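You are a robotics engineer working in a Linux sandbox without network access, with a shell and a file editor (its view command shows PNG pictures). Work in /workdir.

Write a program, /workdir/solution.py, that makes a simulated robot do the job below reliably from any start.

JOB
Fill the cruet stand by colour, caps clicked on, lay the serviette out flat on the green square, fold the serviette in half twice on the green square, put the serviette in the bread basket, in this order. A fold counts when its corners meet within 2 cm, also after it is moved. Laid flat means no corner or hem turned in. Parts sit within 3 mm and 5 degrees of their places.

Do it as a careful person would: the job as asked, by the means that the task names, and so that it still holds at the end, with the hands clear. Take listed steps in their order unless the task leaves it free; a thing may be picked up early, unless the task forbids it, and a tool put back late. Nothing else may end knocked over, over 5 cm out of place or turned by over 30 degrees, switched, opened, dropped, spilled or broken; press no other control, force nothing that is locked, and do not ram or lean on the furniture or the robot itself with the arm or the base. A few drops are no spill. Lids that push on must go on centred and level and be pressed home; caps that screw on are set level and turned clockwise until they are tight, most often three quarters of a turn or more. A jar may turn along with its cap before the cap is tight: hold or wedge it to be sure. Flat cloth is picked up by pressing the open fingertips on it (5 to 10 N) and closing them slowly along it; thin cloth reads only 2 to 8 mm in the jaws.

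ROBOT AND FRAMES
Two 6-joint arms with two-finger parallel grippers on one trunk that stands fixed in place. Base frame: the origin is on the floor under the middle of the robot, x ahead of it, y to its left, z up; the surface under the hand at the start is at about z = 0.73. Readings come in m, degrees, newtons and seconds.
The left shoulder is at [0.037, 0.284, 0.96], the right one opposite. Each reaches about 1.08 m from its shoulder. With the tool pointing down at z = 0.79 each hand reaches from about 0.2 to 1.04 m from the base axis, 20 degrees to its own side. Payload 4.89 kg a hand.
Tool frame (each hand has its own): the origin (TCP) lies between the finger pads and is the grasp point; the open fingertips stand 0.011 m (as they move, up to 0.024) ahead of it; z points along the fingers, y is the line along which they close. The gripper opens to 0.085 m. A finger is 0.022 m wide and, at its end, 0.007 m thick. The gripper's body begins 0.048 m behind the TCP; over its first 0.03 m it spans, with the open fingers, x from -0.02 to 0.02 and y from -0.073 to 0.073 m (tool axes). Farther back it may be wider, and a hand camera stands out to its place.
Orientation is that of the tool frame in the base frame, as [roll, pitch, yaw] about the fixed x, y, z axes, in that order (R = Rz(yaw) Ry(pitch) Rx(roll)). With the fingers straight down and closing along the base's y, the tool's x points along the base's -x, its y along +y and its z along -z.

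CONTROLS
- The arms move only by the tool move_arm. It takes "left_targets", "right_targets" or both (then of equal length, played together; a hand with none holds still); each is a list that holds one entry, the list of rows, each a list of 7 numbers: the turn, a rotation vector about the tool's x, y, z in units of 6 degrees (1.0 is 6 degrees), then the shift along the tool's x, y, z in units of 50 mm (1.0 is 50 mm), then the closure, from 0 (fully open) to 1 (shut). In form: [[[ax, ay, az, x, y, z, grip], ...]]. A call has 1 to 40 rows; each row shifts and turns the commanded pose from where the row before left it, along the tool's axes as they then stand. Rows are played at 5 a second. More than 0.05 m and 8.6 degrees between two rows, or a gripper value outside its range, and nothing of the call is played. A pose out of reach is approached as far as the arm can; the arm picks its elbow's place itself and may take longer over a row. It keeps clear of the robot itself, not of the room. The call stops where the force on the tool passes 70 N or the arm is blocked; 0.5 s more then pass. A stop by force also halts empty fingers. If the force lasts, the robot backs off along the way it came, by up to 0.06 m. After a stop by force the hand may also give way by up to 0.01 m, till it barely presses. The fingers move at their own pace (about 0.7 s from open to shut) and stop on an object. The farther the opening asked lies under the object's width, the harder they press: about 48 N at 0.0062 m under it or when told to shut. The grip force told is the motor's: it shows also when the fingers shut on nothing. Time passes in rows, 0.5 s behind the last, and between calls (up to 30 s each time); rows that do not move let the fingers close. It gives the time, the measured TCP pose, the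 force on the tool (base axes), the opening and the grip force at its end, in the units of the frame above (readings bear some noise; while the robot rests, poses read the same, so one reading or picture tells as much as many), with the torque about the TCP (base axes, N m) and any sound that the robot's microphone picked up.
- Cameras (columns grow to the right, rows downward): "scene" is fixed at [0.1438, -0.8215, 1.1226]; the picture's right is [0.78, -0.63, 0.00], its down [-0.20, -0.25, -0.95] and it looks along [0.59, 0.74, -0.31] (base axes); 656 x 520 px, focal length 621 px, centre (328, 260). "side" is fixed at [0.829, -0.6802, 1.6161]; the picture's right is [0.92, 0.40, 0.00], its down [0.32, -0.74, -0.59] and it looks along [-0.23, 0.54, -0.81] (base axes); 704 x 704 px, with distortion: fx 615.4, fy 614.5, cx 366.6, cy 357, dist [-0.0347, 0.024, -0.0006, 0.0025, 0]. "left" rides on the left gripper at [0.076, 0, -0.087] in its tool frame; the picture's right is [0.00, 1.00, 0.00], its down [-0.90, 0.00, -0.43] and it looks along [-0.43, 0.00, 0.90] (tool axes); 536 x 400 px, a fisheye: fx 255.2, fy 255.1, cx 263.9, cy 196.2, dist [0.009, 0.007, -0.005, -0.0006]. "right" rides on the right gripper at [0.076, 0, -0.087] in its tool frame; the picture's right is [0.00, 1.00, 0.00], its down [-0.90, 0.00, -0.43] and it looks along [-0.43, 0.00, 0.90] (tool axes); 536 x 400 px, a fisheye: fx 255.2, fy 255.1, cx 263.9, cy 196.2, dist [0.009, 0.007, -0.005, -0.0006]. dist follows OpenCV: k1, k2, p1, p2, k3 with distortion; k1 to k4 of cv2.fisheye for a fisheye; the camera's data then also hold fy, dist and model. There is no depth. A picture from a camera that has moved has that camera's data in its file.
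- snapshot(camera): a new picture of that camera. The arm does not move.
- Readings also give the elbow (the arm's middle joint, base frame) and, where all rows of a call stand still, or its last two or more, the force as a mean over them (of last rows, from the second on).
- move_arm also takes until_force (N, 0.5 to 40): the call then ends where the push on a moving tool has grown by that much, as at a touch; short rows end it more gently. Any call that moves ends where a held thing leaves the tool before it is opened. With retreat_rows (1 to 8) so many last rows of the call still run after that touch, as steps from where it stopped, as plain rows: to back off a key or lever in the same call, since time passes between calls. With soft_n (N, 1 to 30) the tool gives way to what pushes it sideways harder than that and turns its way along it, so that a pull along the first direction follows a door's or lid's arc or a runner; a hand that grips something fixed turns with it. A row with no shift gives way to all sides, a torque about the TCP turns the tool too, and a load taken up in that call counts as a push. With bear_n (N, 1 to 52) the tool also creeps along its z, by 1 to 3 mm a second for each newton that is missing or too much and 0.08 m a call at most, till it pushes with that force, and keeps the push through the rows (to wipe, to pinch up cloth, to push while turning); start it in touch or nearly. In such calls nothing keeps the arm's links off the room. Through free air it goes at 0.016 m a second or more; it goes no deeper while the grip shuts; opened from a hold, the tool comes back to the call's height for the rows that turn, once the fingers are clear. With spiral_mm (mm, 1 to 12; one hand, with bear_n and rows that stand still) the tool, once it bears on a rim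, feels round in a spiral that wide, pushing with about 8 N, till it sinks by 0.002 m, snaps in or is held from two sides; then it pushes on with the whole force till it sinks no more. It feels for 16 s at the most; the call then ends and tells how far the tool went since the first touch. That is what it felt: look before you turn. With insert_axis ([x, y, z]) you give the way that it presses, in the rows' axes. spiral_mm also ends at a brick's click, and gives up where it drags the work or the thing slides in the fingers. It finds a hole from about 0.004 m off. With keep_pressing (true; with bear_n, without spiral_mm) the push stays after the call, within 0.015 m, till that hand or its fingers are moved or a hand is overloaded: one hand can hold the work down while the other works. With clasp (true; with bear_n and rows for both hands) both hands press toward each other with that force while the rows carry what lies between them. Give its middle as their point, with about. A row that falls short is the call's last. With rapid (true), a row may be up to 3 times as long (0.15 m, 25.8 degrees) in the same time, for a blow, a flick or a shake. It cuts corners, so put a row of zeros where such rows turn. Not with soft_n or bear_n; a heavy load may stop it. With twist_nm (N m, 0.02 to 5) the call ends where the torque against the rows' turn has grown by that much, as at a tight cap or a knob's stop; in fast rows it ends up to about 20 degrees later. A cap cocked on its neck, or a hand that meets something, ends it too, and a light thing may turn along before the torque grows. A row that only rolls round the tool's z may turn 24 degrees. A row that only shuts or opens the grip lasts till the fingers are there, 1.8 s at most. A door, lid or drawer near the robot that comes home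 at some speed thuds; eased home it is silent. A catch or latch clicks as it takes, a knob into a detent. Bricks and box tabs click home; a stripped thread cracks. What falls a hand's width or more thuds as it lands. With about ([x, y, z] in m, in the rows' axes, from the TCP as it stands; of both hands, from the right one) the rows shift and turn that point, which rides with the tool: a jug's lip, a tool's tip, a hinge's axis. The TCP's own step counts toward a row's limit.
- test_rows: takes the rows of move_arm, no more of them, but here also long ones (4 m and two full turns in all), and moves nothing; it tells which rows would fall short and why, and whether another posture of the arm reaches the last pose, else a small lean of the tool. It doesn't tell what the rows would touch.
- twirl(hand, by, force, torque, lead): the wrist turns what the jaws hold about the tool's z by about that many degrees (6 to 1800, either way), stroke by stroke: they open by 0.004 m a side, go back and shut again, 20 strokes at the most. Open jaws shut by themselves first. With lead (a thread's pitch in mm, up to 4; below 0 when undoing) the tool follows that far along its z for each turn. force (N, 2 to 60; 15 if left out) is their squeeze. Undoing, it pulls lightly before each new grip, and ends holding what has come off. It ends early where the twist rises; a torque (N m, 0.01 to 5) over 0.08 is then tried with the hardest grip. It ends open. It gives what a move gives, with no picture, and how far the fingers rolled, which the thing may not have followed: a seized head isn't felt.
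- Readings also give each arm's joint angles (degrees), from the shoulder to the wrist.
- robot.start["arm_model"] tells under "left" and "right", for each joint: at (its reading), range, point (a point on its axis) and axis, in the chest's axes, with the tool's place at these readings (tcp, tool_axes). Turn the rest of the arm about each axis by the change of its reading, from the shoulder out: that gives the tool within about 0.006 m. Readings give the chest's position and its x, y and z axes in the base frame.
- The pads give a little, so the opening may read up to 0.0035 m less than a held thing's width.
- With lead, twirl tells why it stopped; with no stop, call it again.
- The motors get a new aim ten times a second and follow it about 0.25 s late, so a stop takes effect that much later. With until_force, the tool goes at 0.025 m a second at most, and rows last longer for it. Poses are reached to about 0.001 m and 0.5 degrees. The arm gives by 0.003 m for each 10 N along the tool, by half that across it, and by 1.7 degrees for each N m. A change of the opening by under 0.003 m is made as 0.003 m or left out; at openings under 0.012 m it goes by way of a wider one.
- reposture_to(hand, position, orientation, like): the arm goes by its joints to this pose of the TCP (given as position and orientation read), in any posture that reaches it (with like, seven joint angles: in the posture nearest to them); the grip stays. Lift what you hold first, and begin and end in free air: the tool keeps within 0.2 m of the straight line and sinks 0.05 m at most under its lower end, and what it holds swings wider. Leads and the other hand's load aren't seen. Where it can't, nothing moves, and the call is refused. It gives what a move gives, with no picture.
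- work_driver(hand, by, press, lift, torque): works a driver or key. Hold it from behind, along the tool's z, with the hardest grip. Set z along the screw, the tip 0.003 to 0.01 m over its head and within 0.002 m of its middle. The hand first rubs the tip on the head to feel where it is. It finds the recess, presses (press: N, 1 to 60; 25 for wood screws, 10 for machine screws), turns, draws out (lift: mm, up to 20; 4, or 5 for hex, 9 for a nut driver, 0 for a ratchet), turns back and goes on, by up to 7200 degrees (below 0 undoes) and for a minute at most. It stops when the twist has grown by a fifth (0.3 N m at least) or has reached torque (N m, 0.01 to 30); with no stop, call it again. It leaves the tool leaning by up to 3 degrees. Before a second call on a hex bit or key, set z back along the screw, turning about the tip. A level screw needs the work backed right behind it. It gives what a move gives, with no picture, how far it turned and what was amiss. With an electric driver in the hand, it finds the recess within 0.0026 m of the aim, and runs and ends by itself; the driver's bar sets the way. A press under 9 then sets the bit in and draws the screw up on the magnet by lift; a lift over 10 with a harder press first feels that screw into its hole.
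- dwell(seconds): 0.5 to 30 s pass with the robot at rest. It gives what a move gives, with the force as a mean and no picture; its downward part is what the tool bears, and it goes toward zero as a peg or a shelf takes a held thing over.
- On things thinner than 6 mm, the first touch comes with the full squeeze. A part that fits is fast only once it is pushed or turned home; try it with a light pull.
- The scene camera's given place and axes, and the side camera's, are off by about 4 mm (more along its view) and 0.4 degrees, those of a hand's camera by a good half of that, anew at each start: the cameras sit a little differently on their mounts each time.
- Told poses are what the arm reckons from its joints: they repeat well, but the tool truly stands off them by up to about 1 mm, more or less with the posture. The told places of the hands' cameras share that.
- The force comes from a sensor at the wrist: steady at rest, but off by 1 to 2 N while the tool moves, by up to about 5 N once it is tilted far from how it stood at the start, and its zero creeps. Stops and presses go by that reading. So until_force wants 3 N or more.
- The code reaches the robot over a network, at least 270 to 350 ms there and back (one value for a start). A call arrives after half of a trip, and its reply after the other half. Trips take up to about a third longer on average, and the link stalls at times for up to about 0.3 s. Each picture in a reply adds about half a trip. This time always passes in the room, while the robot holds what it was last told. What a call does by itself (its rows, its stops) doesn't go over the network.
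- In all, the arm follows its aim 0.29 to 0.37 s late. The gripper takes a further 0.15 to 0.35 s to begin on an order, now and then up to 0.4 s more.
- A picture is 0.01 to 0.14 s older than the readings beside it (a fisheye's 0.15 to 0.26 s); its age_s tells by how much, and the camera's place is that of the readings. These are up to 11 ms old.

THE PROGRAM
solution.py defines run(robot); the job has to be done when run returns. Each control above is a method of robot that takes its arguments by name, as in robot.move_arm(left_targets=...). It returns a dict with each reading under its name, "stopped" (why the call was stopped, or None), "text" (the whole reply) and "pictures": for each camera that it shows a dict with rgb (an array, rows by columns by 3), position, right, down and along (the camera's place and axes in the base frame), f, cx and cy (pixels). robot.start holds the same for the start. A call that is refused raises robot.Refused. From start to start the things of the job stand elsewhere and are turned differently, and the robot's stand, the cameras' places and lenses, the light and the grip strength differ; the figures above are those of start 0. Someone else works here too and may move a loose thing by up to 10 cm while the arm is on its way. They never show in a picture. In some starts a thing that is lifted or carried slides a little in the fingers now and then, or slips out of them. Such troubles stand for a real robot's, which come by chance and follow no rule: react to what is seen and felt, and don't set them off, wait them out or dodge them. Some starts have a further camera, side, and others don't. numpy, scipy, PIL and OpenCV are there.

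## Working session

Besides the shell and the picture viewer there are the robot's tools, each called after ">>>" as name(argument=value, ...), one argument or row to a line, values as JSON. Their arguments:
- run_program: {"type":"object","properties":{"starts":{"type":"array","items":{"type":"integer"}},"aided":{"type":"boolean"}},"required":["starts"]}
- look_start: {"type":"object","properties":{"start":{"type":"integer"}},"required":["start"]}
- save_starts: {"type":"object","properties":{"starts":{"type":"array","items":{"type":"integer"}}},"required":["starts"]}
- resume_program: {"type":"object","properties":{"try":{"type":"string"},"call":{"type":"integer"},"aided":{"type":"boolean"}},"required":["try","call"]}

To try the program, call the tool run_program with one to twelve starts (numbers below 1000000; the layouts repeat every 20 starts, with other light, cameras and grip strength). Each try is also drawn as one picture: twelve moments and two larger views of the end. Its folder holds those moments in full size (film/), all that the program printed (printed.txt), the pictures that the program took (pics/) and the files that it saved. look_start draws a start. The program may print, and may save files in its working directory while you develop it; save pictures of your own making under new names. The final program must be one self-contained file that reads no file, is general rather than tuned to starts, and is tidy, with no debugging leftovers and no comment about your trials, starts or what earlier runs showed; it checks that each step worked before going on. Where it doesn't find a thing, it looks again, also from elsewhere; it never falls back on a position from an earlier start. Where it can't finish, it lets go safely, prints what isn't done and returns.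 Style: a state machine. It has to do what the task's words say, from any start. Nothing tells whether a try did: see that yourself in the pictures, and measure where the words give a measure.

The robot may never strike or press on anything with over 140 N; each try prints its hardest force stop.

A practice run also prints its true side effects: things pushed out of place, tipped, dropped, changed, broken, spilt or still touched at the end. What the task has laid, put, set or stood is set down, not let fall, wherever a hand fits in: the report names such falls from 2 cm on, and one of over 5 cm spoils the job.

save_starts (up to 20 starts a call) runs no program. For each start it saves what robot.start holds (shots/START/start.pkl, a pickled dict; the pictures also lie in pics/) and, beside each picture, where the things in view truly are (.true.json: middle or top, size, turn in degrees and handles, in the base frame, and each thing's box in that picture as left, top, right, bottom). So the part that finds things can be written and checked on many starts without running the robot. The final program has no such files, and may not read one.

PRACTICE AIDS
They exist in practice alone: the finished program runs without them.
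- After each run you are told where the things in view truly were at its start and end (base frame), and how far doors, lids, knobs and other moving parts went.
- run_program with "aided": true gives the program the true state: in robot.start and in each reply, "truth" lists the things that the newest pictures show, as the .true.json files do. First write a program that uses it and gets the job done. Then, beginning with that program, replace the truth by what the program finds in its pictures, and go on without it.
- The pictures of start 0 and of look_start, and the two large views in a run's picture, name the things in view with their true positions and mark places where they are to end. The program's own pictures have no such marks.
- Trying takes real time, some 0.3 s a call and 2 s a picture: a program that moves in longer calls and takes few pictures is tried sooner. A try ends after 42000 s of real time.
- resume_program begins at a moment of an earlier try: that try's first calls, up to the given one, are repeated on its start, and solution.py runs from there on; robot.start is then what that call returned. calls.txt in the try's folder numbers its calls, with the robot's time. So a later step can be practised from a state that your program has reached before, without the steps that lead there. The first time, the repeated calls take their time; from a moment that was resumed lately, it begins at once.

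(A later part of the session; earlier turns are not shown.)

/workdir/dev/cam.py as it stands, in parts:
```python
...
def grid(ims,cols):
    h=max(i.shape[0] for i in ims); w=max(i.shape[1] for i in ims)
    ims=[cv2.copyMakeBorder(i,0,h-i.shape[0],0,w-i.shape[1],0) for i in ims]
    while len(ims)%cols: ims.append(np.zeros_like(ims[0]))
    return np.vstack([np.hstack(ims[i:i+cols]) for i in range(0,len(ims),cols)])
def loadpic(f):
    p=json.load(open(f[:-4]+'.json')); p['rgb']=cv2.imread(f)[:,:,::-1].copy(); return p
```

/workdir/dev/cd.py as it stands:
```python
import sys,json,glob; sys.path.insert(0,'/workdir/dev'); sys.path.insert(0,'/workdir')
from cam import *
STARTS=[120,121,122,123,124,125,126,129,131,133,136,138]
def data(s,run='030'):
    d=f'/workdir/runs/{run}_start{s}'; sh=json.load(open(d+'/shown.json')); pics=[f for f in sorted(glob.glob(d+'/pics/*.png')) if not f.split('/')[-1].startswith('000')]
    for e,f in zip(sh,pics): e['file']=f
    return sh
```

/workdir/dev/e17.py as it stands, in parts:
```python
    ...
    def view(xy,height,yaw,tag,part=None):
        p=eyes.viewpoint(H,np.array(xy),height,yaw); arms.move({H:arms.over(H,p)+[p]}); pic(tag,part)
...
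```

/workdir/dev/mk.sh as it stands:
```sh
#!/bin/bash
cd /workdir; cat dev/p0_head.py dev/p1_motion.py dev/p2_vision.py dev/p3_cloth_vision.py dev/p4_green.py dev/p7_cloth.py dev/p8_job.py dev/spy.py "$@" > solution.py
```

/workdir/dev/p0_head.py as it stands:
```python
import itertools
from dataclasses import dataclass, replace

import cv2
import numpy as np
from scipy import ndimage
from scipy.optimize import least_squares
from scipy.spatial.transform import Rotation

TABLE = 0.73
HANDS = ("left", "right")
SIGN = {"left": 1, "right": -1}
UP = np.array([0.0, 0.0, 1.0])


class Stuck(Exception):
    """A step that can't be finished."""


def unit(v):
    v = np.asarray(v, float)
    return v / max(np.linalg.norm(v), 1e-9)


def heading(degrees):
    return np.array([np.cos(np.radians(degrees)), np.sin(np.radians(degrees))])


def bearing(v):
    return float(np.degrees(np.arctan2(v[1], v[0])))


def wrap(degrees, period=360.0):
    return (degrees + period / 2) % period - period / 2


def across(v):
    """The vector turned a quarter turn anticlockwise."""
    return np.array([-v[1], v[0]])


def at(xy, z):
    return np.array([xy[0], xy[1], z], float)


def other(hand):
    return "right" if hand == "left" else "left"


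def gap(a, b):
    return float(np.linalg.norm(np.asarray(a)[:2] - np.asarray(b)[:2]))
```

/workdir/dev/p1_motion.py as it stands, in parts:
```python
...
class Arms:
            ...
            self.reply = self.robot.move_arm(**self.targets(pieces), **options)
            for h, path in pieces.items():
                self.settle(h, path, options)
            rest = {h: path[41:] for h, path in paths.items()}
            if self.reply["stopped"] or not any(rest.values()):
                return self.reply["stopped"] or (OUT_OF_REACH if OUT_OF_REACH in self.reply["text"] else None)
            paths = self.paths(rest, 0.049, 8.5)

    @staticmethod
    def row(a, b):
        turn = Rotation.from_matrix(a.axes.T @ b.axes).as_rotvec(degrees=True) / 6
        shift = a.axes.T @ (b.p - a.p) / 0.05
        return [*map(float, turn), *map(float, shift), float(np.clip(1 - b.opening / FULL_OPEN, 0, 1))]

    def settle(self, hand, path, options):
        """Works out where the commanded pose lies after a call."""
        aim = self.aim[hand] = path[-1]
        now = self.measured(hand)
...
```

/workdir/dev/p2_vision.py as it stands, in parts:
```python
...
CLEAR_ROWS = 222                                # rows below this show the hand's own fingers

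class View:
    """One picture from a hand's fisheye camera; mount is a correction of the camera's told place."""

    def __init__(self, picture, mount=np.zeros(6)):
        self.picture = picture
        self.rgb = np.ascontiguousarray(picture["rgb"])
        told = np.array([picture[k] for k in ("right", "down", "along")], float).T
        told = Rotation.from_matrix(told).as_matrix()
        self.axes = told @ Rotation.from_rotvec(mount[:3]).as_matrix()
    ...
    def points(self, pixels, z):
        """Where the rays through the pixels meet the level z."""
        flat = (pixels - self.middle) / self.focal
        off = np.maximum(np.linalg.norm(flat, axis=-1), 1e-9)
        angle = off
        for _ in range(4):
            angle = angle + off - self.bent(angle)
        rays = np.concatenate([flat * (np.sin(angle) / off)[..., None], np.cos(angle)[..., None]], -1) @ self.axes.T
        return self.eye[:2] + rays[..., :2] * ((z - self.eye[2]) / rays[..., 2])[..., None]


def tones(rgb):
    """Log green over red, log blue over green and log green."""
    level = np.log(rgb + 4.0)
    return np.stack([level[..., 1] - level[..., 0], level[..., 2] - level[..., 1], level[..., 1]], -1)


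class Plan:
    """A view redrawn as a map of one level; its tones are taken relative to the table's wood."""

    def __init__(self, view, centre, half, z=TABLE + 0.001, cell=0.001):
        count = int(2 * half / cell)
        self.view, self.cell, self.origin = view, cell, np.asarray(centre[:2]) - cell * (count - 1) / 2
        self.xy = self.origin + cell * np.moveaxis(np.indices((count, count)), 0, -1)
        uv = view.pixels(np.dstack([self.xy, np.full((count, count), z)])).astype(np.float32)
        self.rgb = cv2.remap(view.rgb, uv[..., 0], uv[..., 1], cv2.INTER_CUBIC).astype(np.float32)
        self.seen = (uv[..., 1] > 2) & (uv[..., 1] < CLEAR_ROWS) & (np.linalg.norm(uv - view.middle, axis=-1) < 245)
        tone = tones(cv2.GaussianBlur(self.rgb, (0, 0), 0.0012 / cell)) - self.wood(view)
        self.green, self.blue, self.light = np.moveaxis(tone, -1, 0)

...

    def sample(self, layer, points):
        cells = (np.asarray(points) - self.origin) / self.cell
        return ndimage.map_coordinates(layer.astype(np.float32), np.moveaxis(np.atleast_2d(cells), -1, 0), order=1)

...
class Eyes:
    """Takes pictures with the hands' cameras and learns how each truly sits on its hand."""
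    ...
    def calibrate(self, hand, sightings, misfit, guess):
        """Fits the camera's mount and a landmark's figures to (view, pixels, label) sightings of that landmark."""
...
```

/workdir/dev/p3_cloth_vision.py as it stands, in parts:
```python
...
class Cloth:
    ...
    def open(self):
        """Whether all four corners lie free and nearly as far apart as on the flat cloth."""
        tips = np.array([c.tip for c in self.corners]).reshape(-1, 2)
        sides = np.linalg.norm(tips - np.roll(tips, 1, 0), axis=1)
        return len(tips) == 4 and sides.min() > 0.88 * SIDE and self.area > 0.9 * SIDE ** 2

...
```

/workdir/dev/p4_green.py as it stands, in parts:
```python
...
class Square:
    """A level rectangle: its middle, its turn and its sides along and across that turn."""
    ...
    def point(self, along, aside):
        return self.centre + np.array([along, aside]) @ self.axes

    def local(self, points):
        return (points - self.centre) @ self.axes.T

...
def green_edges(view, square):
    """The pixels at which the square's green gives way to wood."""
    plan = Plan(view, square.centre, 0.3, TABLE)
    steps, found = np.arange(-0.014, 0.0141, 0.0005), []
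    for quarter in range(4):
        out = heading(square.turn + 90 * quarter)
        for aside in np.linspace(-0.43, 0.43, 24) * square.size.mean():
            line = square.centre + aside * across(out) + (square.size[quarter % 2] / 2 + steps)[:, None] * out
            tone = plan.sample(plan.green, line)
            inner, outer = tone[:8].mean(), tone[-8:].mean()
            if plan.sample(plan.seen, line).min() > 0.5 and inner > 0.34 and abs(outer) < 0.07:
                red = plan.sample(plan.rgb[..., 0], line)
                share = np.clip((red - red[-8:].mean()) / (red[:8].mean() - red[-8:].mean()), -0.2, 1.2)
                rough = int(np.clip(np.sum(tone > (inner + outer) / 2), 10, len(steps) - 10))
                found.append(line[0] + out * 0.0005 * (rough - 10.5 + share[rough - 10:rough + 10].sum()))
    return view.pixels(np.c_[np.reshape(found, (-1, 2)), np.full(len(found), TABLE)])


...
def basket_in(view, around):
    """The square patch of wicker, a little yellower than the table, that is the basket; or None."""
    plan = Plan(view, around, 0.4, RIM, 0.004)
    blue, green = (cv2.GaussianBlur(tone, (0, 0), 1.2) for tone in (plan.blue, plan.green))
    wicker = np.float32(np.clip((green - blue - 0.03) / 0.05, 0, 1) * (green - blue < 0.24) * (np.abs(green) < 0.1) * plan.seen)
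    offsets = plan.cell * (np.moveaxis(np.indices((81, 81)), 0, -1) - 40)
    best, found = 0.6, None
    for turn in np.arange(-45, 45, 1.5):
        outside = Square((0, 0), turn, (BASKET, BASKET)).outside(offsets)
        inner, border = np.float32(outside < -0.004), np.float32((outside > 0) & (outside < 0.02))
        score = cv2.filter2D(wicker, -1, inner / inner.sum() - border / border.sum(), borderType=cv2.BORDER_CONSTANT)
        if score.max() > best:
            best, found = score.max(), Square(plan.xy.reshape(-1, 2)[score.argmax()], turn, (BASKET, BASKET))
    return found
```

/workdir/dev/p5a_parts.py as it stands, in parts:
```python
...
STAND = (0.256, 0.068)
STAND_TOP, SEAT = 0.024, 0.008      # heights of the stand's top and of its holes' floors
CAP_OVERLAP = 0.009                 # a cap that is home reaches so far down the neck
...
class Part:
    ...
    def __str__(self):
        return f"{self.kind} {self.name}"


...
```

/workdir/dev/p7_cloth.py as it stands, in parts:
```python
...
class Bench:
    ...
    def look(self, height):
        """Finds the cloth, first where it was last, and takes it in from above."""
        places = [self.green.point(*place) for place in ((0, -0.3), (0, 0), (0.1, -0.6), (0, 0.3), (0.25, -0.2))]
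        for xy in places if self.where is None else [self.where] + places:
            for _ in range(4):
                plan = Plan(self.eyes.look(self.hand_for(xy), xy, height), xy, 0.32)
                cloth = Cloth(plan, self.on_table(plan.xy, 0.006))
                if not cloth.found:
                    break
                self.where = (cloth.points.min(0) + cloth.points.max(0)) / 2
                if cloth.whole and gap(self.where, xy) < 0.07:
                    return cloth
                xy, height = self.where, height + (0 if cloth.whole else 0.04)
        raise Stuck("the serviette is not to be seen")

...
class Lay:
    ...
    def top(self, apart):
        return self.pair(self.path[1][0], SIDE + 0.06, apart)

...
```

View /tmp/a.png

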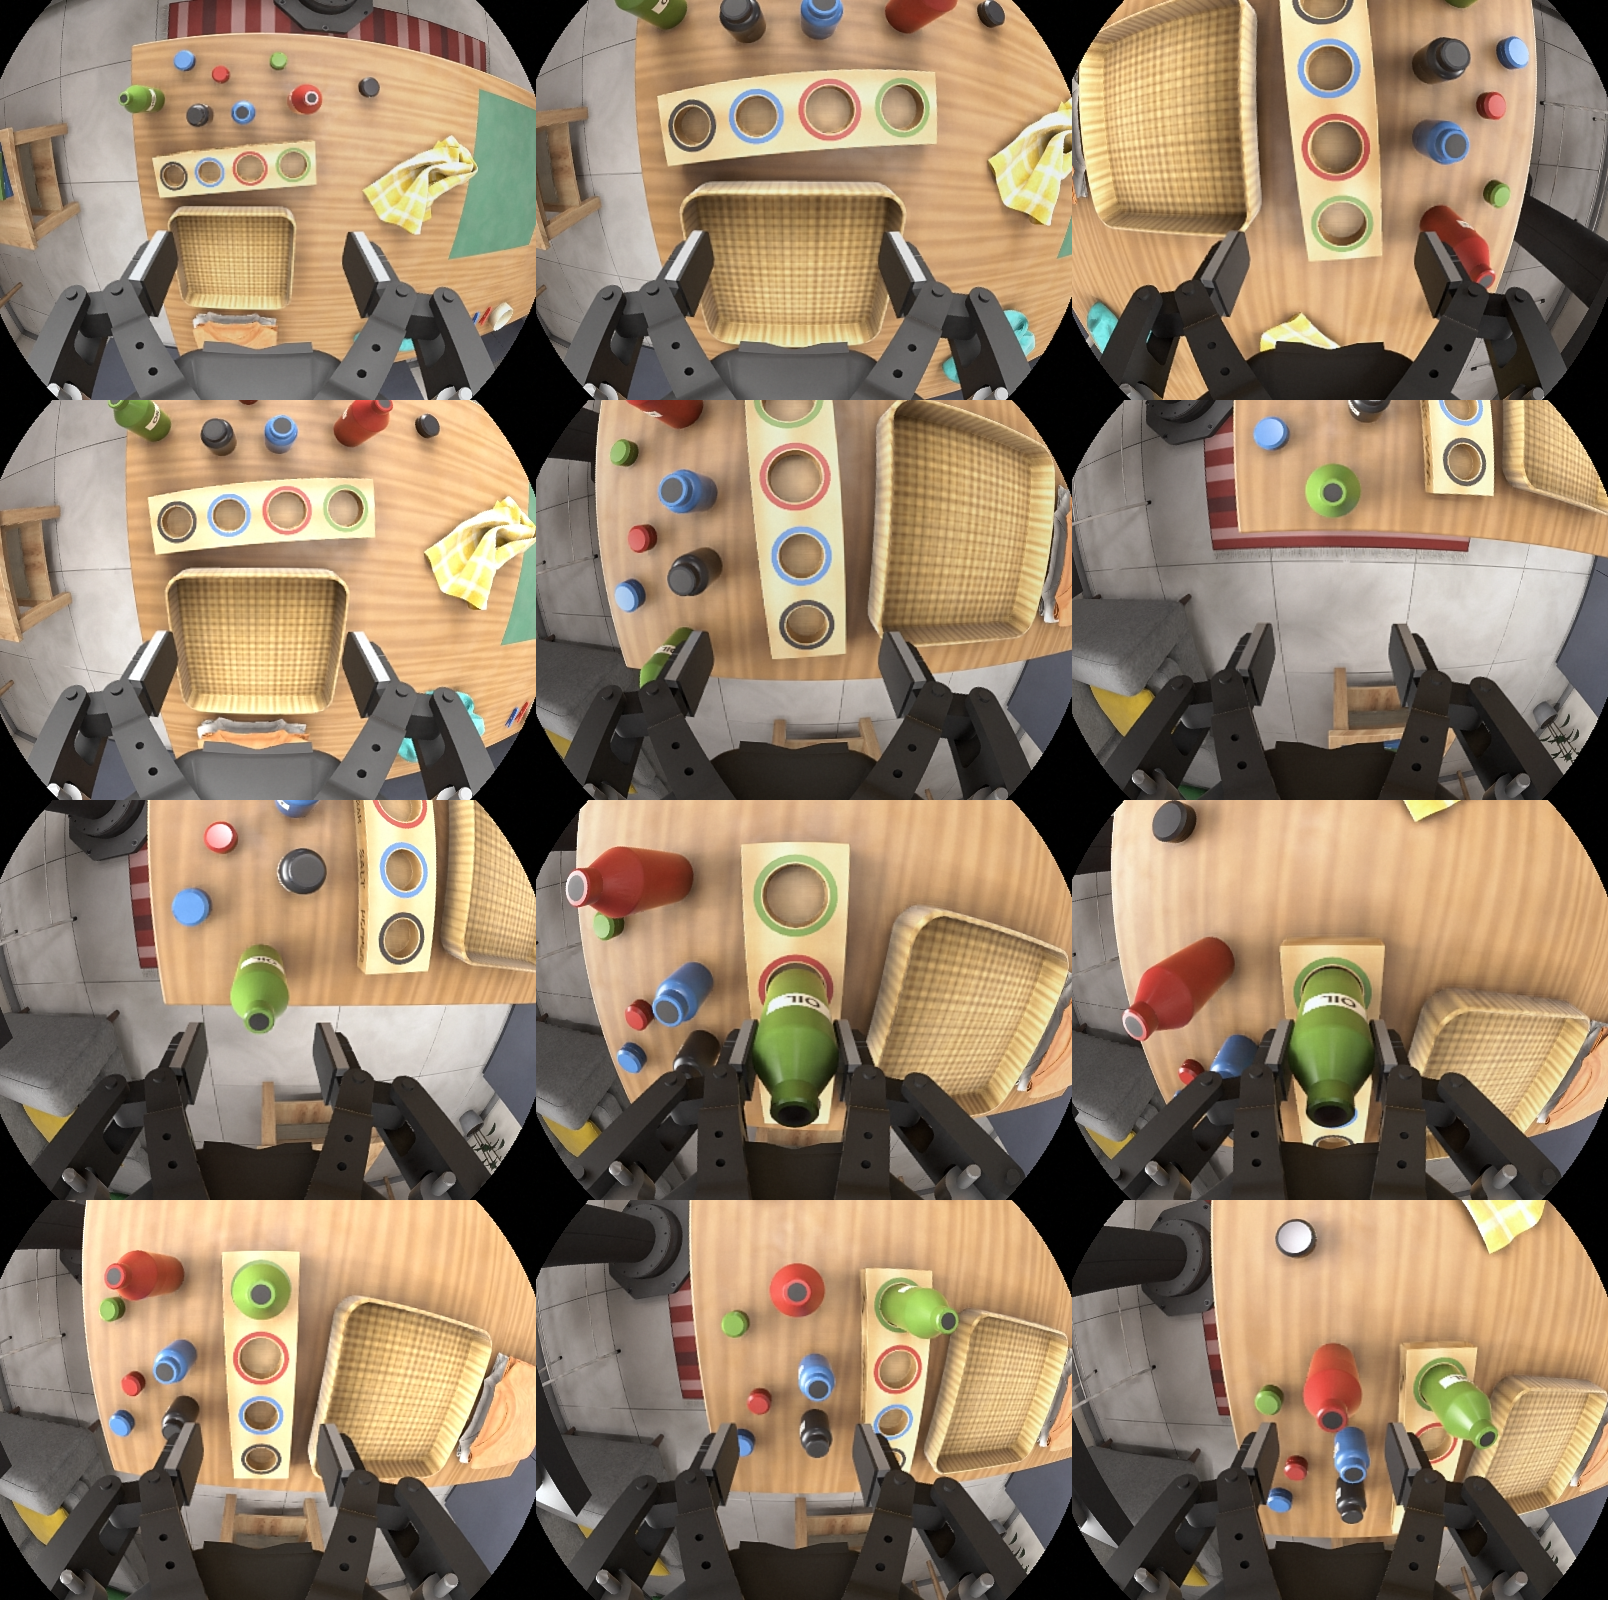

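```bash
cd /workdir; python3 -c "
import sys; sys.path.insert(0,'dev')
from cd import *
d=data(123)
sel=[e for e in d if e['part'] in ('pepper cruet','vinegar cap','salt cap','pepper cap') and e['tag'] in ('pre','hover','after')]
cv2.imwrite('/tmp/a.png',grid([cv2.imread(e['file']) for e in sel[:12]],3))
"
```

```text
(no output)
```

View /tmp/a.png

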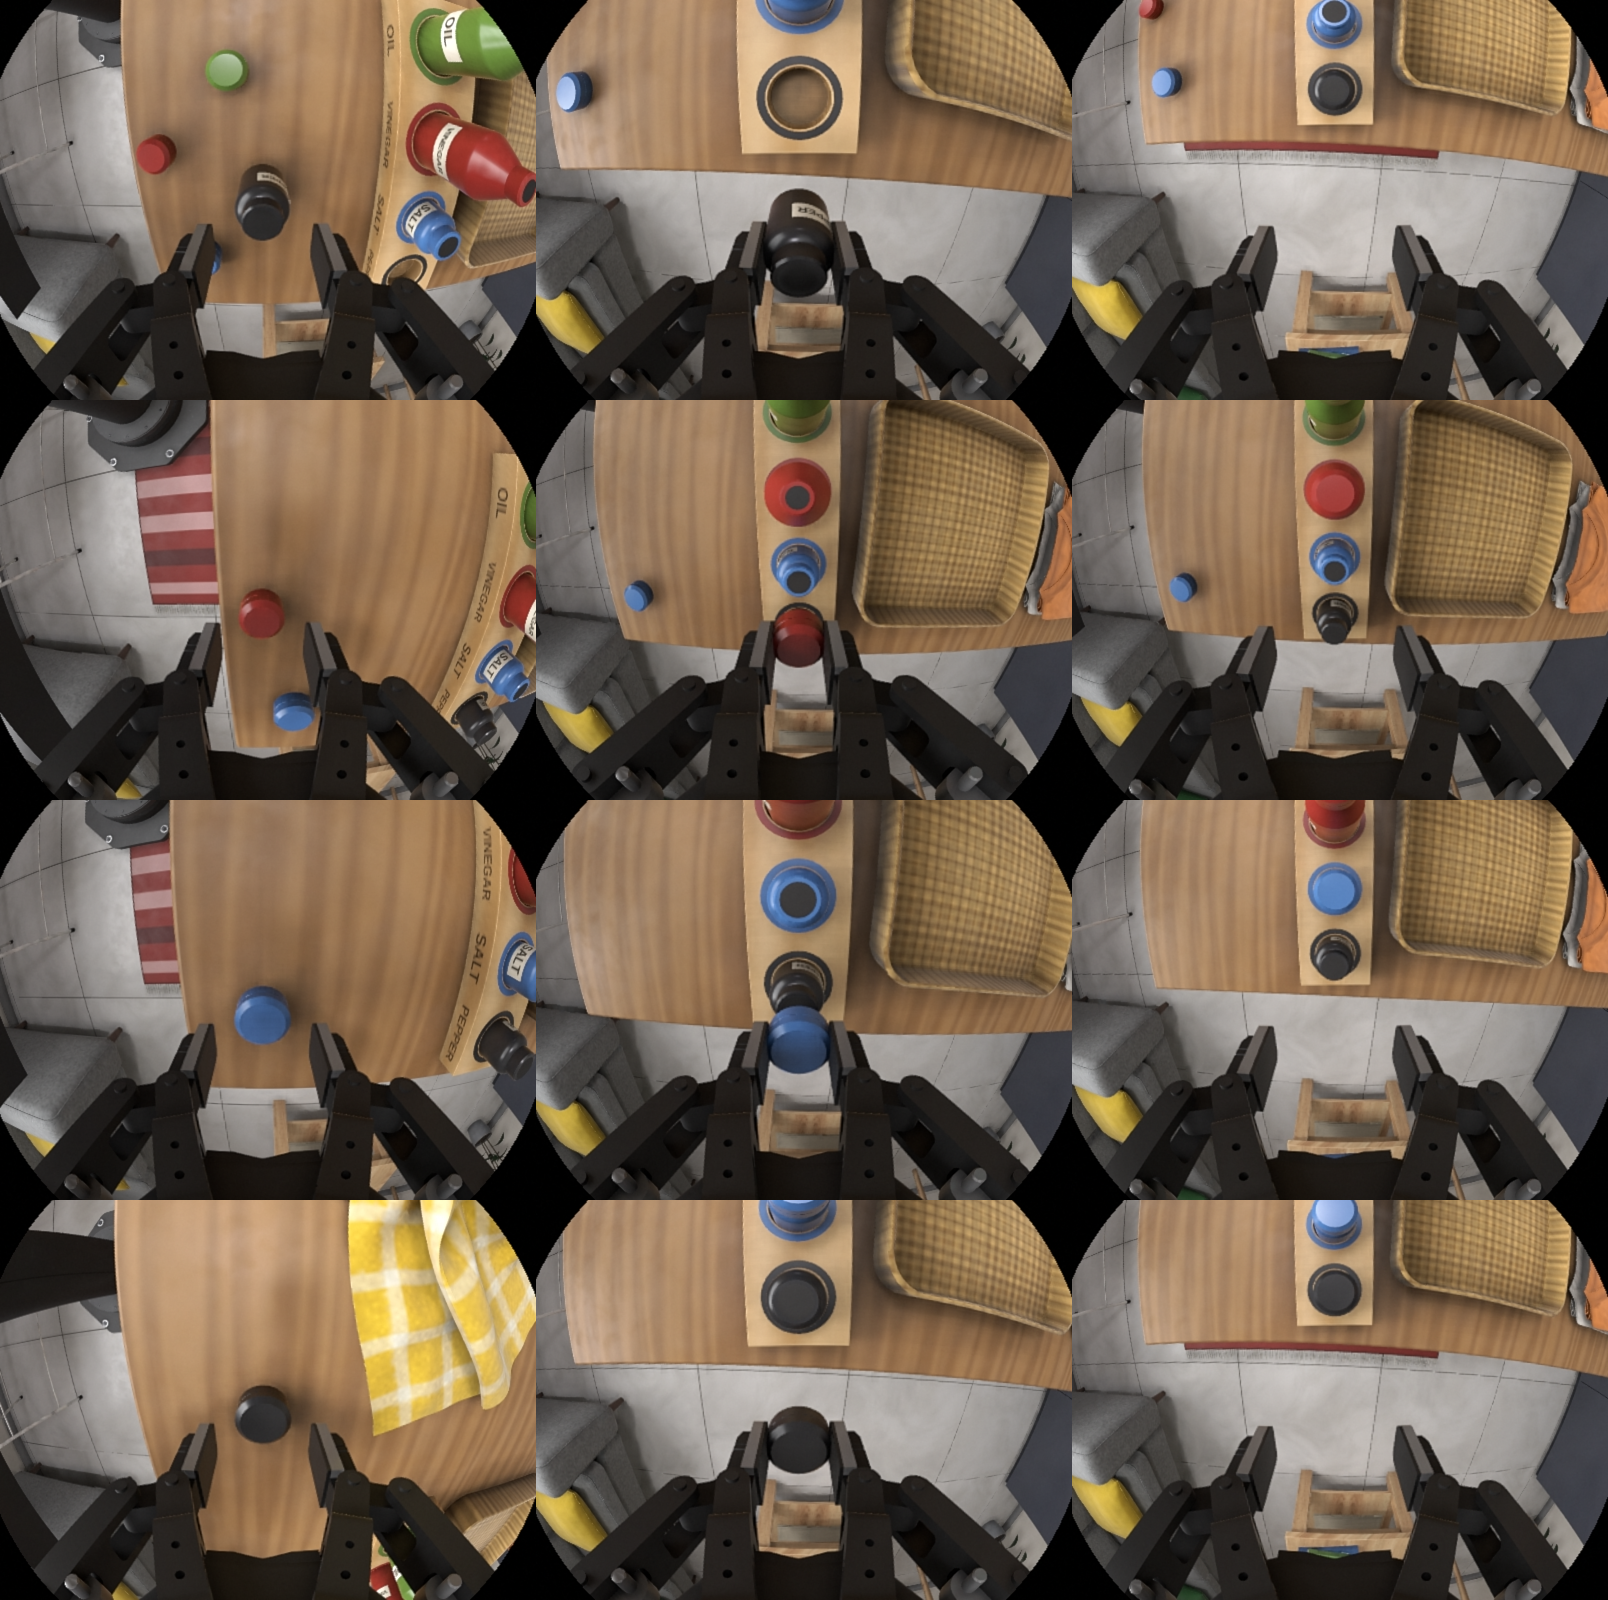

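```bash
cd /workdir; python3 - <<'E'
import re
s=open('dev/p2_vision.py').read()
old=s[s.index('def tones(rgb):'):s.index('class Plan:')]
s=s.replace(old,'')
s=s.replace('class View:',old+'class View:')
s=s.replace('''        return self.eye[:2] + rays[..., :2] * ((z - self.eye[2]) / rays[..., 2])[..., None]

''','''        return self.eye[:2] + rays[..., :2] * ((z - self.eye[2]) / rays[..., 2])[..., None]

    def on_table(self, xy, z=TABLE):
        """The pixels that show these places of one level."""
        return self.pixels(np.concatenate([xy, np.full_like(xy[..., :1], z)], -1)).astype(np.float32)

    def clear(self, pixels, between=False):
        """Whether the pixels show the room and not the hand; between adds those between its open fingers."""
        aside, row = np.abs(pixels[..., 0] - self.middle[0]), pixels[..., 1]
        return (row > 2) & (row < CLEAR_ROWS + 60 * (between & (aside < 42))) & (np.linalg.norm(pixels - self.middle, axis=-1) < 245)

    @cached_property
    def wood(self):
        """The tones of the table's top."""
        tone = tones(cv2.blur(self.rgb[:CLEAR_ROWS], (3, 3))[::2, ::2].astype(np.float32)).reshape(-1, 3)
        like = tone[np.all((tone > [-0.38, -0.52, 4.0]) & (tone < [-0.13, -0.13, 6.0]), axis=1)]
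        return np.median(like, 0) if len(like) > 200 else np.array([-0.24, -0.32, 4.9])

''')
s=s.replace("        uv = view.pixels(np.dstack([self.xy, np.full((count, count), z)])).astype(np.float32)\n","        uv = view.on_table(self.xy, z)\n")
s=s.replace("        self.seen = (uv[..., 1] > 2) & (uv[..., 1] < CLEAR_ROWS) & (np.linalg.norm(uv - view.middle, axis=-1) < 245)\n","        self.seen = view.clear(uv)\n")
s=s.replace("- self.wood(view)","- view.wood")
a=s.index("    @staticmethod\n    def wood(view):"); b=s.index("    def sample(self")
s=s[:a]+s[b:]
s=s.replace("on_table","showing")
open('dev/p2_vision.py','w').write(s)
s=open('dev/p0_head.py').read()
s=s.replace("from dataclasses import dataclass, replace\n","from dataclasses import dataclass, replace\nfrom functools import cached_property\n")
s=s.replace('''def other(hand):''','''def ramp(values, low, high):
    return np.clip((values - low) / (high - low), 0, 1)


def other(hand):''')
open('dev/p0_head.py','w').write(s)
s=open('dev/p4_green.py').read()
s=s.replace("view.pixels(np.c_[np.reshape(found, (-1, 2)), np.full(len(found), TABLE)])","view.showing(np.reshape(found, (-1, 2)))")
s=s.replace("np.clip((green - blue - 0.03) / 0.05, 0, 1)","ramp(green - blue, 0.03, 0.08)")
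open('dev/p4_green.py','w').write(s)
E
cat > dev/p5_parts.py <<'E'
# ---------------------------------------------------------------- finding the cruets, their caps and their stand

KINDS = ("oil", "vinegar", "salt", "pepper")
HOLES = dict(zip(KINDS, (-0.093, -0.027, 0.036, 0.096)))    # along the stand from its middle
STAND = (0.256, 0.068)
STAND_TOP, SEAT = 0.024, 0.008      # heights of the stand's top and of its holes' floors
CAP_OVERLAP = 0.009                 # a cap that is home reaches so far down the neck
COMPASS = np.array([heading(degrees) for degrees in range(0, 360, 10)])


@dataclass(frozen=True)
class Part:
    """A round thing: its radii at heights over its foot, and the TCP's height over the foot when it is held."""
    kind: str
    name: str
    profile: tuple
    grip: float = 0.0

    @property
    def radius(self):
        return self.profile[0][0]

    @property
    def height(self):
        return self.profile[-1][1]

    def __str__(self):
        return f"{self.kind} {self.name}"

    def discs(self, foot=0.0):
        """Rows of radius and height over the table, close enough together to stand for the whole."""
        ends = np.array(self.profile) + [0, foot]
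        return np.vstack([np.linspace(a, b, 2 + int((b[1] - a[1]) / 0.008))[:-1] for a, b in zip(ends, ends[1:])] + [ends[-1]])


TALL = ((0.02, 0), (0.02, 0.068), (0.009, 0.09), (0.009, 0.1)), 0.064
SHORT = ((0.017, 0), (0.017, 0.04), (0.012, 0.045), (0.012, 0.055)), 0.046
CRUETS = {kind: Part(kind, "cruet", *shape) for kind, shape in zip(KINDS, (TALL, TALL, SHORT, SHORT))}
CAPS = {kind: Part(kind, "cap", ((cruet.profile[-1][0] + 0.004, 0), (cruet.profile[-1][0] + 0.004, 0.018)), 0.0275)
        for kind, cruet in CRUETS.items()}
RINGS = {kind: np.array([[cruet.radius + 0.0065, STAND_TOP]]) for kind, cruet in CRUETS.items()}


class Sight:
    """Looks for round things in one view; their outlines are drawn where the eye sees them against the table."""

    def __init__(self, view):
        self.view = view
        tone = tones(cv2.GaussianBlur(view.rgb.astype(np.float32), (0, 0), 0.8)) - view.wood
        green, blue, light = np.moveaxis(tone, -1, 0)
        grey = ramp(green + blue, 0.2, 0.35) * ramp(blue, 0.1, 0.2) * ramp(green, 0.38, 0.28) * ramp(blue, 0.52, 0.42)
        dark = ramp(light, -0.6, -0.9) * ramp(np.abs(green - 0.08), 0.25, 0.18) * ramp(np.abs(blue - 0.15), 0.32, 0.25)
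        self.paint = {"oil": ramp(green, 0.12, 0.24) * ramp(blue, 0.2, 0.08),
                      "vinegar": ramp(green, -0.1, -0.25),
                      "salt": ramp(green, 0.22, 0.34) * ramp(blue, 0.36, 0.48),
                      "pepper": np.maximum(grey, dark)}
        self.bare = ramp(np.abs(green), 0.2, 0.12) * ramp(np.abs(blue + 0.03), 0.24, 0.16) * (1 - dark)

    def sample(self, layer, points):
        pixels = self.view.showing(points)
        return ndimage.map_coordinates(layer, np.moveaxis(pixels[..., ::-1], -1, 0), order=1)

    def shadows(self, discs, xy):
        eye = self.view.eye
        scale = (eye[2] - TABLE) / (eye[2] - TABLE - discs[:, 1])
        return eye[:2] + scale[:, None] * (xy - eye[:2]), discs[:, 0] * scale

    def outside(self, discs, xy, points):
        centres, radii = self.shadows(discs, xy)
        return (np.linalg.norm(points[..., None, :] - centres, axis=-1) - radii).min(-1)

    def outline(self, discs, xy, between=False):
        """The points of the outline that are in view, and the way out from each."""
        centres, radii = self.shadows(discs, xy)
        points = centres[:, None] + radii[:, None, None] * COMPASS
        keep = (self.outside(discs, xy, points) > -0.0002) & self.view.clear(self.view.showing(points), between)
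        return points[keep], np.broadcast_to(COMPASS, points.shape)[keep]

    def likeness(self, kind, discs, xy, between=False):
        """From 0 to 1: whether the kind's colour lies just inside the outline and bare wood just outside it."""
        points, out = self.outline(discs, xy, between)
        if len(points) < 24:
            return 0.0
        inner = self.sample(self.paint[kind], points - np.multiply.outer((0.0015, 0.003), out)).mean()
        outer = points + np.multiply.outer((0.0025, 0.005), out)
        return inner * (1 - self.sample(self.paint[kind], outer).mean()) * (0.3 + 0.7 * self.sample(self.bare, outer).mean())

    def edges(self, kind, discs, xy, reach, between=False):
        """The places near the outline at which the kind's colour ends."""
        points, out = self.outline(discs, xy, between)
        steps = np.arange(-reach - 0.002, reach + 0.002, 0.0002)
        lines = points[:, None] + steps[:, None] * out[:, None]
        slope = lambda layer: ndimage.gaussian_filter1d(self.sample(layer, lines), 2.5, order=1, mode="nearest")
        fall = -slope(self.paint[kind]) * (np.abs(steps) < reach)
        contrast = sum(slope(np.float32(channel)) ** 2 for channel in np.moveaxis(self.view.rgb, -1, 0))
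        weight = contrast ** 2 * (np.abs(steps - steps[fall.argmax(1), None]) < 0.0016) + 1e-9
        return (points + (weight @ steps / weight.sum(1))[:, None] * out)[fall.max(1) > 0.03]

    def fit(self, kind, discs, xy, between=False):
        """The exact place of a thing that stands within a few millimetres of xy, or None."""
        for reach in (0.007, 0.004, 0.0025):
            edges = self.edges(kind, discs, xy, reach, between)
            if len(edges) < 16:
                return None
            misfit = lambda x: np.r_[self.outside(discs, x[:2], edges) - x[2], 2 * x[2]]
            xy = least_squares(misfit, [*xy, 0], x_scale=0.001, loss="cauchy", f_scale=reach / 8).x[:2]
        return xy if self.likeness(kind, discs, xy, between) > 0.4 else None


def lattice(centre, half, cell):
    steps = np.arange(-half, half + cell / 2, cell)
    return centre + np.array(list(itertools.product(steps, steps)))


def stand_in(view, around):
    """The stand's rectangle, from the row of its four rings; or None."""
    sight, plan = Sight(view), Plan(view, around, 0.36, TABLE + STAND_TOP, 0.002)
    pixels = view.showing(plan.xy, TABLE + STAND_TOP)
    radius = plan.cell * np.hypot(*(np.indices((41, 41)) - 20))
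    rings = {}
    for kind, ((outer, _),) in RINGS.items():
        ring, border = (np.float32(np.abs(radius - middle) < 0.002) for middle in (outer - 0.002, outer + 0.004))
        paint = cv2.remap(sight.paint[kind], pixels[..., 0], pixels[..., 1], cv2.INTER_LINEAR) * plan.seen
        rings[kind] = cv2.filter2D(paint, -1, ring / ring.sum() - border / border.sum())
    best, found = 1.2, None
    for turn in np.arange(-180, 180, 1.5):
        score = sum(ndimage.shift(rings[kind], -HOLES[kind] * heading(turn) / plan.cell, order=0) for kind in KINDS)
        if score.max() > best:
            best, found = score.max(), Square(plan.xy.reshape(-1, 2)[score.argmax()], turn, STAND)
    print(round(best, 2), end=" ")
    return found


def part_in(sights, part, spots):
    """Which of the spots the part stands on, as the views agree; or None."""
    discs = part.discs()
    middles = [sight.view.showing(spots, TABLE + part.height / 2) for sight in sights]
    painted = [cv2.blur(sight.paint[part.kind], (15, 15)) for sight in sights]
    votes = sum((ndimage.map_coordinates(paint, pixels.T[::-1], order=0) > 0.25) & sight.view.clear(pixels)
                for sight, paint, pixels in zip(sights, painted, middles))
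    spots = spots[votes >= 2]
    scores = [np.sort([sight.likeness(part.kind, discs, xy) for sight in sights])[-2:].prod() ** 0.5 for xy in spots]
    print(len(spots), round(max(scores, default=0), 2), end=" ")
    return spots[np.argmax(scores)] if max(scores, default=0) > 0.4 else None


E
cat > /tmp/lib.py <<'E'
import sys,time; sys.path.insert(0,'/workdir/dev')
from cd import *
import cam
exec(''.join(open('/workdir/dev/'+f).read() for f in('p0_head.py','p1_motion.py','p2_vision.py','p3_cloth_vision.py','p4_green.py','p5_parts.py')))
E
cat > /tmp/t5.py <<'E'
exec(open('/tmp/lib.py').read())
ims=[]
for s in STARTS:
    e=data(s)[0]; v=View(loadpic(e['file'])); S=Sight(v); T=e['truth']
    t=time.time(); st=stand_in(v,np.array(T['cruet stand']['centre'][:2])+[-0.08,0.05]); print(s,np.round(st.centre-T['cruet stand']['centre'][:2],3),round(wrap(st.turn-T['cruet stand']['yaw']),1),round(time.time()-t,1))
    col=sum(S.paint[k][...,None]*np.array(c) for k,c in zip(KINDS,((0,255,0),(0,0,255),(255,80,0),(200,0,200))))+S.bare[...,None]*np.array([60,90,90])
    ims.append(np.vstack([v.rgb[20:222,90:440,::-1],col.clip(0,255).astype(np.uint8)[20:222,90:440]]))
cv2.imwrite('/tmp/a.png',grid(ims,4))
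E
python3 /tmp/t5.py
```

```text
1.59 120 [-0.003 -0.003] -0.5 1.2
1.48 121 [0.001 0.001] -0.5 1.2
1.91 122 [-0.003 -0.001] -1.0 1.1
2.07 123 [ 0.001 -0.001] 1.5 1.0
1.64 124 [ 0.003 -0.001] -0.5 0.9
1.75 125 [ 0.003 -0.001] 0.0 0.9
2.02 126 [-0.005  0.001] 0.0 0.9
1.66 129 [ 0.001 -0.001] 0.5 0.9
2.12 131 [-0.001  0.001] 0.0 0.9
1.99 133 [-0.001  0.003] 0.5 0.9
2.01 136 [-0.005 -0.003] 0.0 1.2
1.74 138 [ 0.001 -0.001] 1.0 1.3
```

View /tmp/a.png

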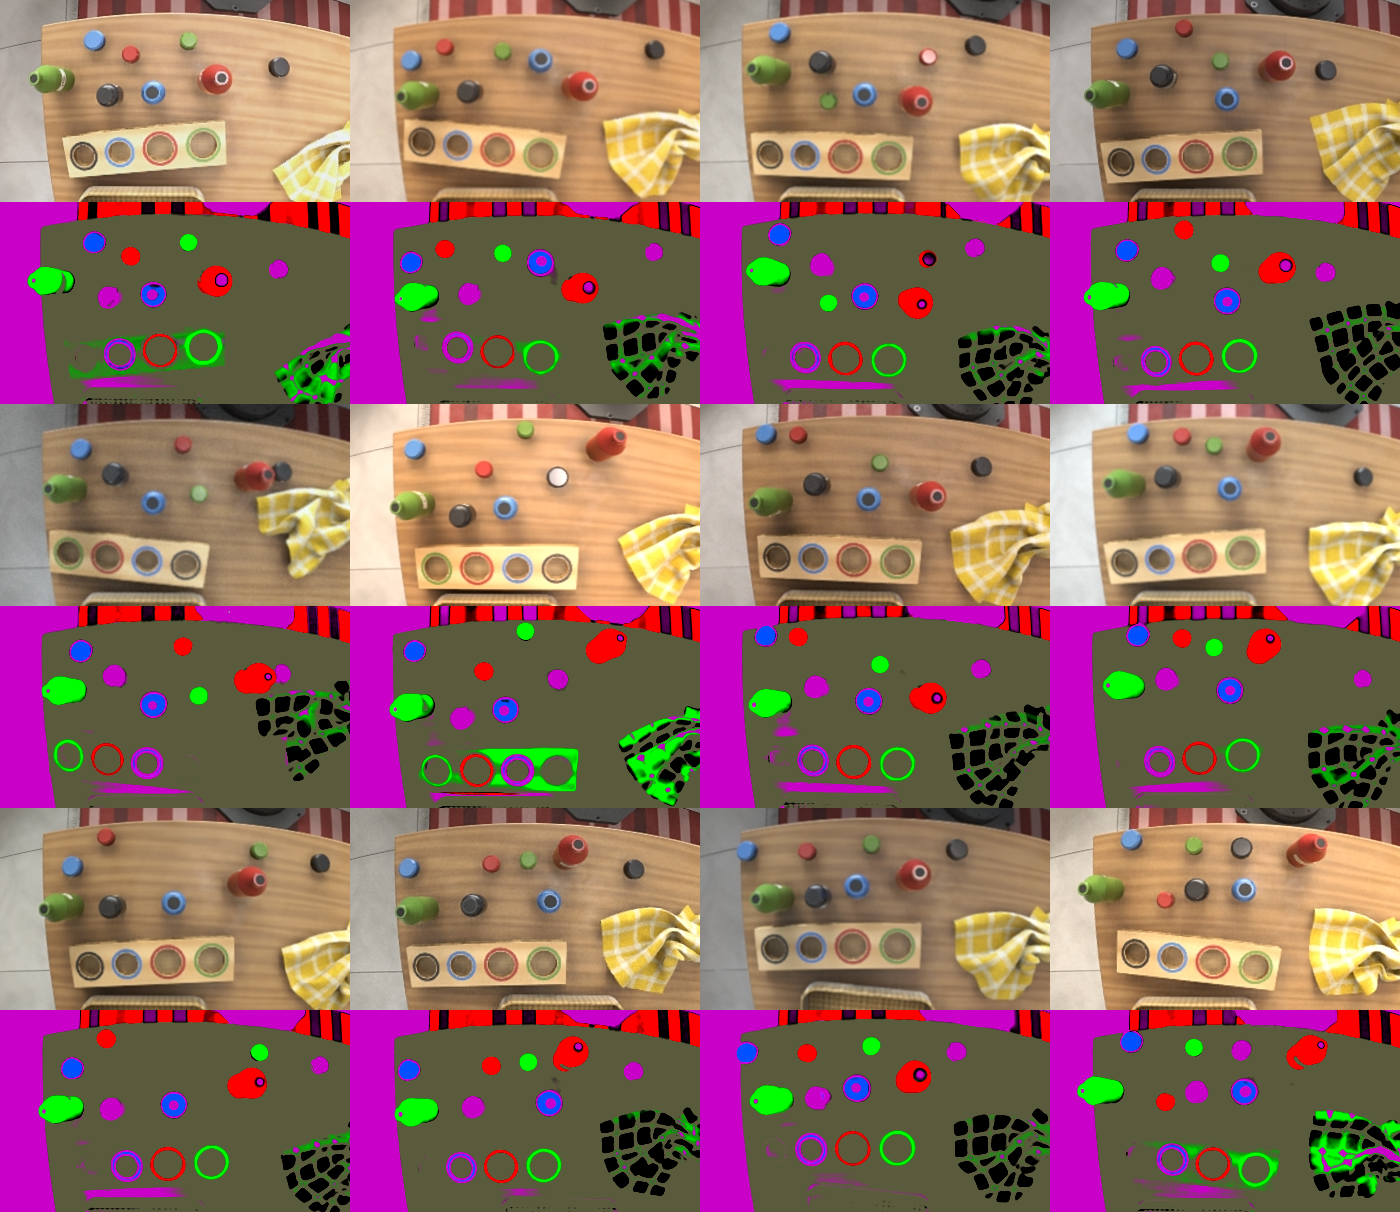

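```bash
cd /workdir; python3 - <<'E'
s=open('dev/p5_parts.py').read()
s=s.replace('''        self.bare = ramp''','''        self.tint = {"oil": green - 0.3 * (blue + light), "vinegar": -green - 0.1 * light,
                     "salt": 0.5 * (green + blue), "pepper": 0.4 * (green + blue) - 0.4 * light}
        self.bare = ramp''')
s=s.replace("fall = -slope(self.paint[kind])","fall = -slope(self.tint[kind])").replace("fall.max(1) > 0.03","fall.max(1) > 0.004")
s=s.replace('''            xy = least_squares(misfit, [*xy, 0], x_scale=0.001, loss="cauchy", f_scale=reach / 8).x[:2]
        return xy if self.likeness(kind, discs, xy, between) > 0.4 else None
''','''            fit = least_squares(misfit, [*xy, 0], x_scale=0.001, loss="cauchy", f_scale=reach / 8)
            xy = fit.x[:2]
        self.q = np.sum(np.abs(fit.fun) < 0.0008) / len(self.outline(discs, xy, between)[0]), fit.x[2]
        return xy if np.sum(np.abs(fit.fun) < 0.0008) > 0.5 * len(self.outline(discs, xy, between)[0]) else None
''')
s=s.replace('''        paint = cv2.remap(sight.paint[kind], pixels[..., 0], pixels[..., 1], cv2.INTER_LINEAR) * plan.seen
        rings[kind] = cv2.filter2D(paint, -1, ring / ring.sum() - border / border.sum())
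    best, found = 1.2, None''','''        tint = cv2.remap(sight.tint[kind], pixels[..., 0], pixels[..., 1], cv2.INTER_LINEAR) * plan.seen
        rings[kind] = cv2.filter2D(tint, -1, ring / ring.sum() - border / border.sum()).clip(0, 0.25)
    best, found = 0.4, None''')
open('dev/p5_parts.py','w').write(s)
E
cat > /tmp/t5.py <<'E'
exec(open('/tmp/lib.py').read())
import pickle
M={}
for s in STARTS:
    D=data(s); e=D[0]; v=View(loadpic(e['file'])); T=e['truth']; c=np.array(T['cruet stand']['centre'][:2])
    st=stand_in(v,c+[-0.08,0.05]); stand_in(v,c+[0,0.5])
    eyes=Eyes(None); views=[View(loadpic(e['file'])) for e in D[1:5]]; sightings=[]
    for v in views:
        S=Sight(v)
        for k,kind in enumerate(KINDS):
            xy=S.fit(kind,RINGS[kind],st.point(HOLES[kind],0))
            if xy is not None: sightings.append((v,v.showing(S.edges(kind,RINGS[kind],xy,0.002)),k))
    def misfit(x,view,pixels,k): return np.linalg.norm(view.points(pixels,TABLE+STAND_TOP)-x[2*k:2*k+2],axis=1)-RINGS[KINDS[k]][0,0]-x[8]
    x=eyes.calibrate('right',sightings,misfit,[*np.ravel([st.point(HOLES[k],0) for k in KINDS]),0])
    true=Square(c,T['cruet stand']['yaw'],STAND); M[s]=eyes.mount['right']
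    print(s,len(sightings),np.round(np.degrees(M[s][:3]),2),np.round(M[s][3:]*1e3,1),np.round(true.local(x[:8].reshape(4,2))*1e3,1).ravel(),round(x[8]*1e3,2))
pickle.dump(M,open('/tmp/M.pkl','wb'))
E
python3 /tmp/t5.py
```

```text
0.89 0.43 120 14 [-0.13  0.11  0.04] [ 2.1  1.2 -0.3] [-92.5   0.4 -27.1   0.2  35.3  -0.1  95.   -0.4] 0.04
0.89 0.4 121 15 [ 0.07 -0.09 -0.03] [-0.8 -0.1 -1.4] [-92.6   1.2 -26.9   0.8  35.8   0.5  95.7   0.2] 0.05
0.93 0.41 122 14 [-0.13 -0.11 -0.02] [ 1.9 -0.6  2.1] [-92.9  -0.2 -26.8  -0.3  36.3  -0.5  96.3  -0.8] 0.18
0.99 0.4 123 14 [-0.03  0.18  0.05] [0.6 0.6 2. ] [-93.   -0.3 -27.1   0.3  35.8   0.9  95.9   1.5] 0.25
0.92 0.4 124 14 [-0.04  0.08  0.03] [-0.2 -1.8 -2.3] [-92.3  -1.7 -26.9  -1.1  35.5  -0.5  94.9   0.1] -0.1
0.8 0.4 125 13 [-0.07 -0.09 -0.03] [-0.1 -2.1  0.8] [-93.5  -0.2 -27.4  -0.4  35.8  -0.6  96.1  -0.8] 0.24
1.0 0.4 126 13 [-0.05 -0.02 -0.01] [-0.8  2.7  3.1] [-93.3  -1.2 -27.2  -0.9  35.8  -0.6  95.9  -0.2] 0.26
0.92 0.4 129 14 [-0.07  0.11  0.04] [ 0.3 -0.6 -0.3] [-92.2   0.8 -26.7   0.8  35.8   0.8  95.4   0.7] -0.1
0.98 0.4 131 13 [0.07 0.02 0.01] [0.4 0.8 2.3] [-93.8   0.7 -27.6   0.2  35.5  -0.4  95.5  -0.9] 0.3
1.0 0.4 133 13 [-0.12  0.02  0.01] [-2.6  0.1 -2.2] [-92.7  -0.5 -27.4  -0.3  34.8  -0.2  94.1  -0. ] -0.01
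0.96 0.4 136 13 [-0.34  0.19  0.05] [0.9 0.9 4. ] [-93.3  -1.2 -27.   -0.7  36.3  -0.2  96.6   0.3] 0.3
0.92 0.4 138 13 [-0.06 -0.09 -0.03] [ 0.4 -2.2 -0.6] [-92.5  -0.5 -26.8  -0.5  35.8  -0.6  95.6  -0.6] 0.12
```

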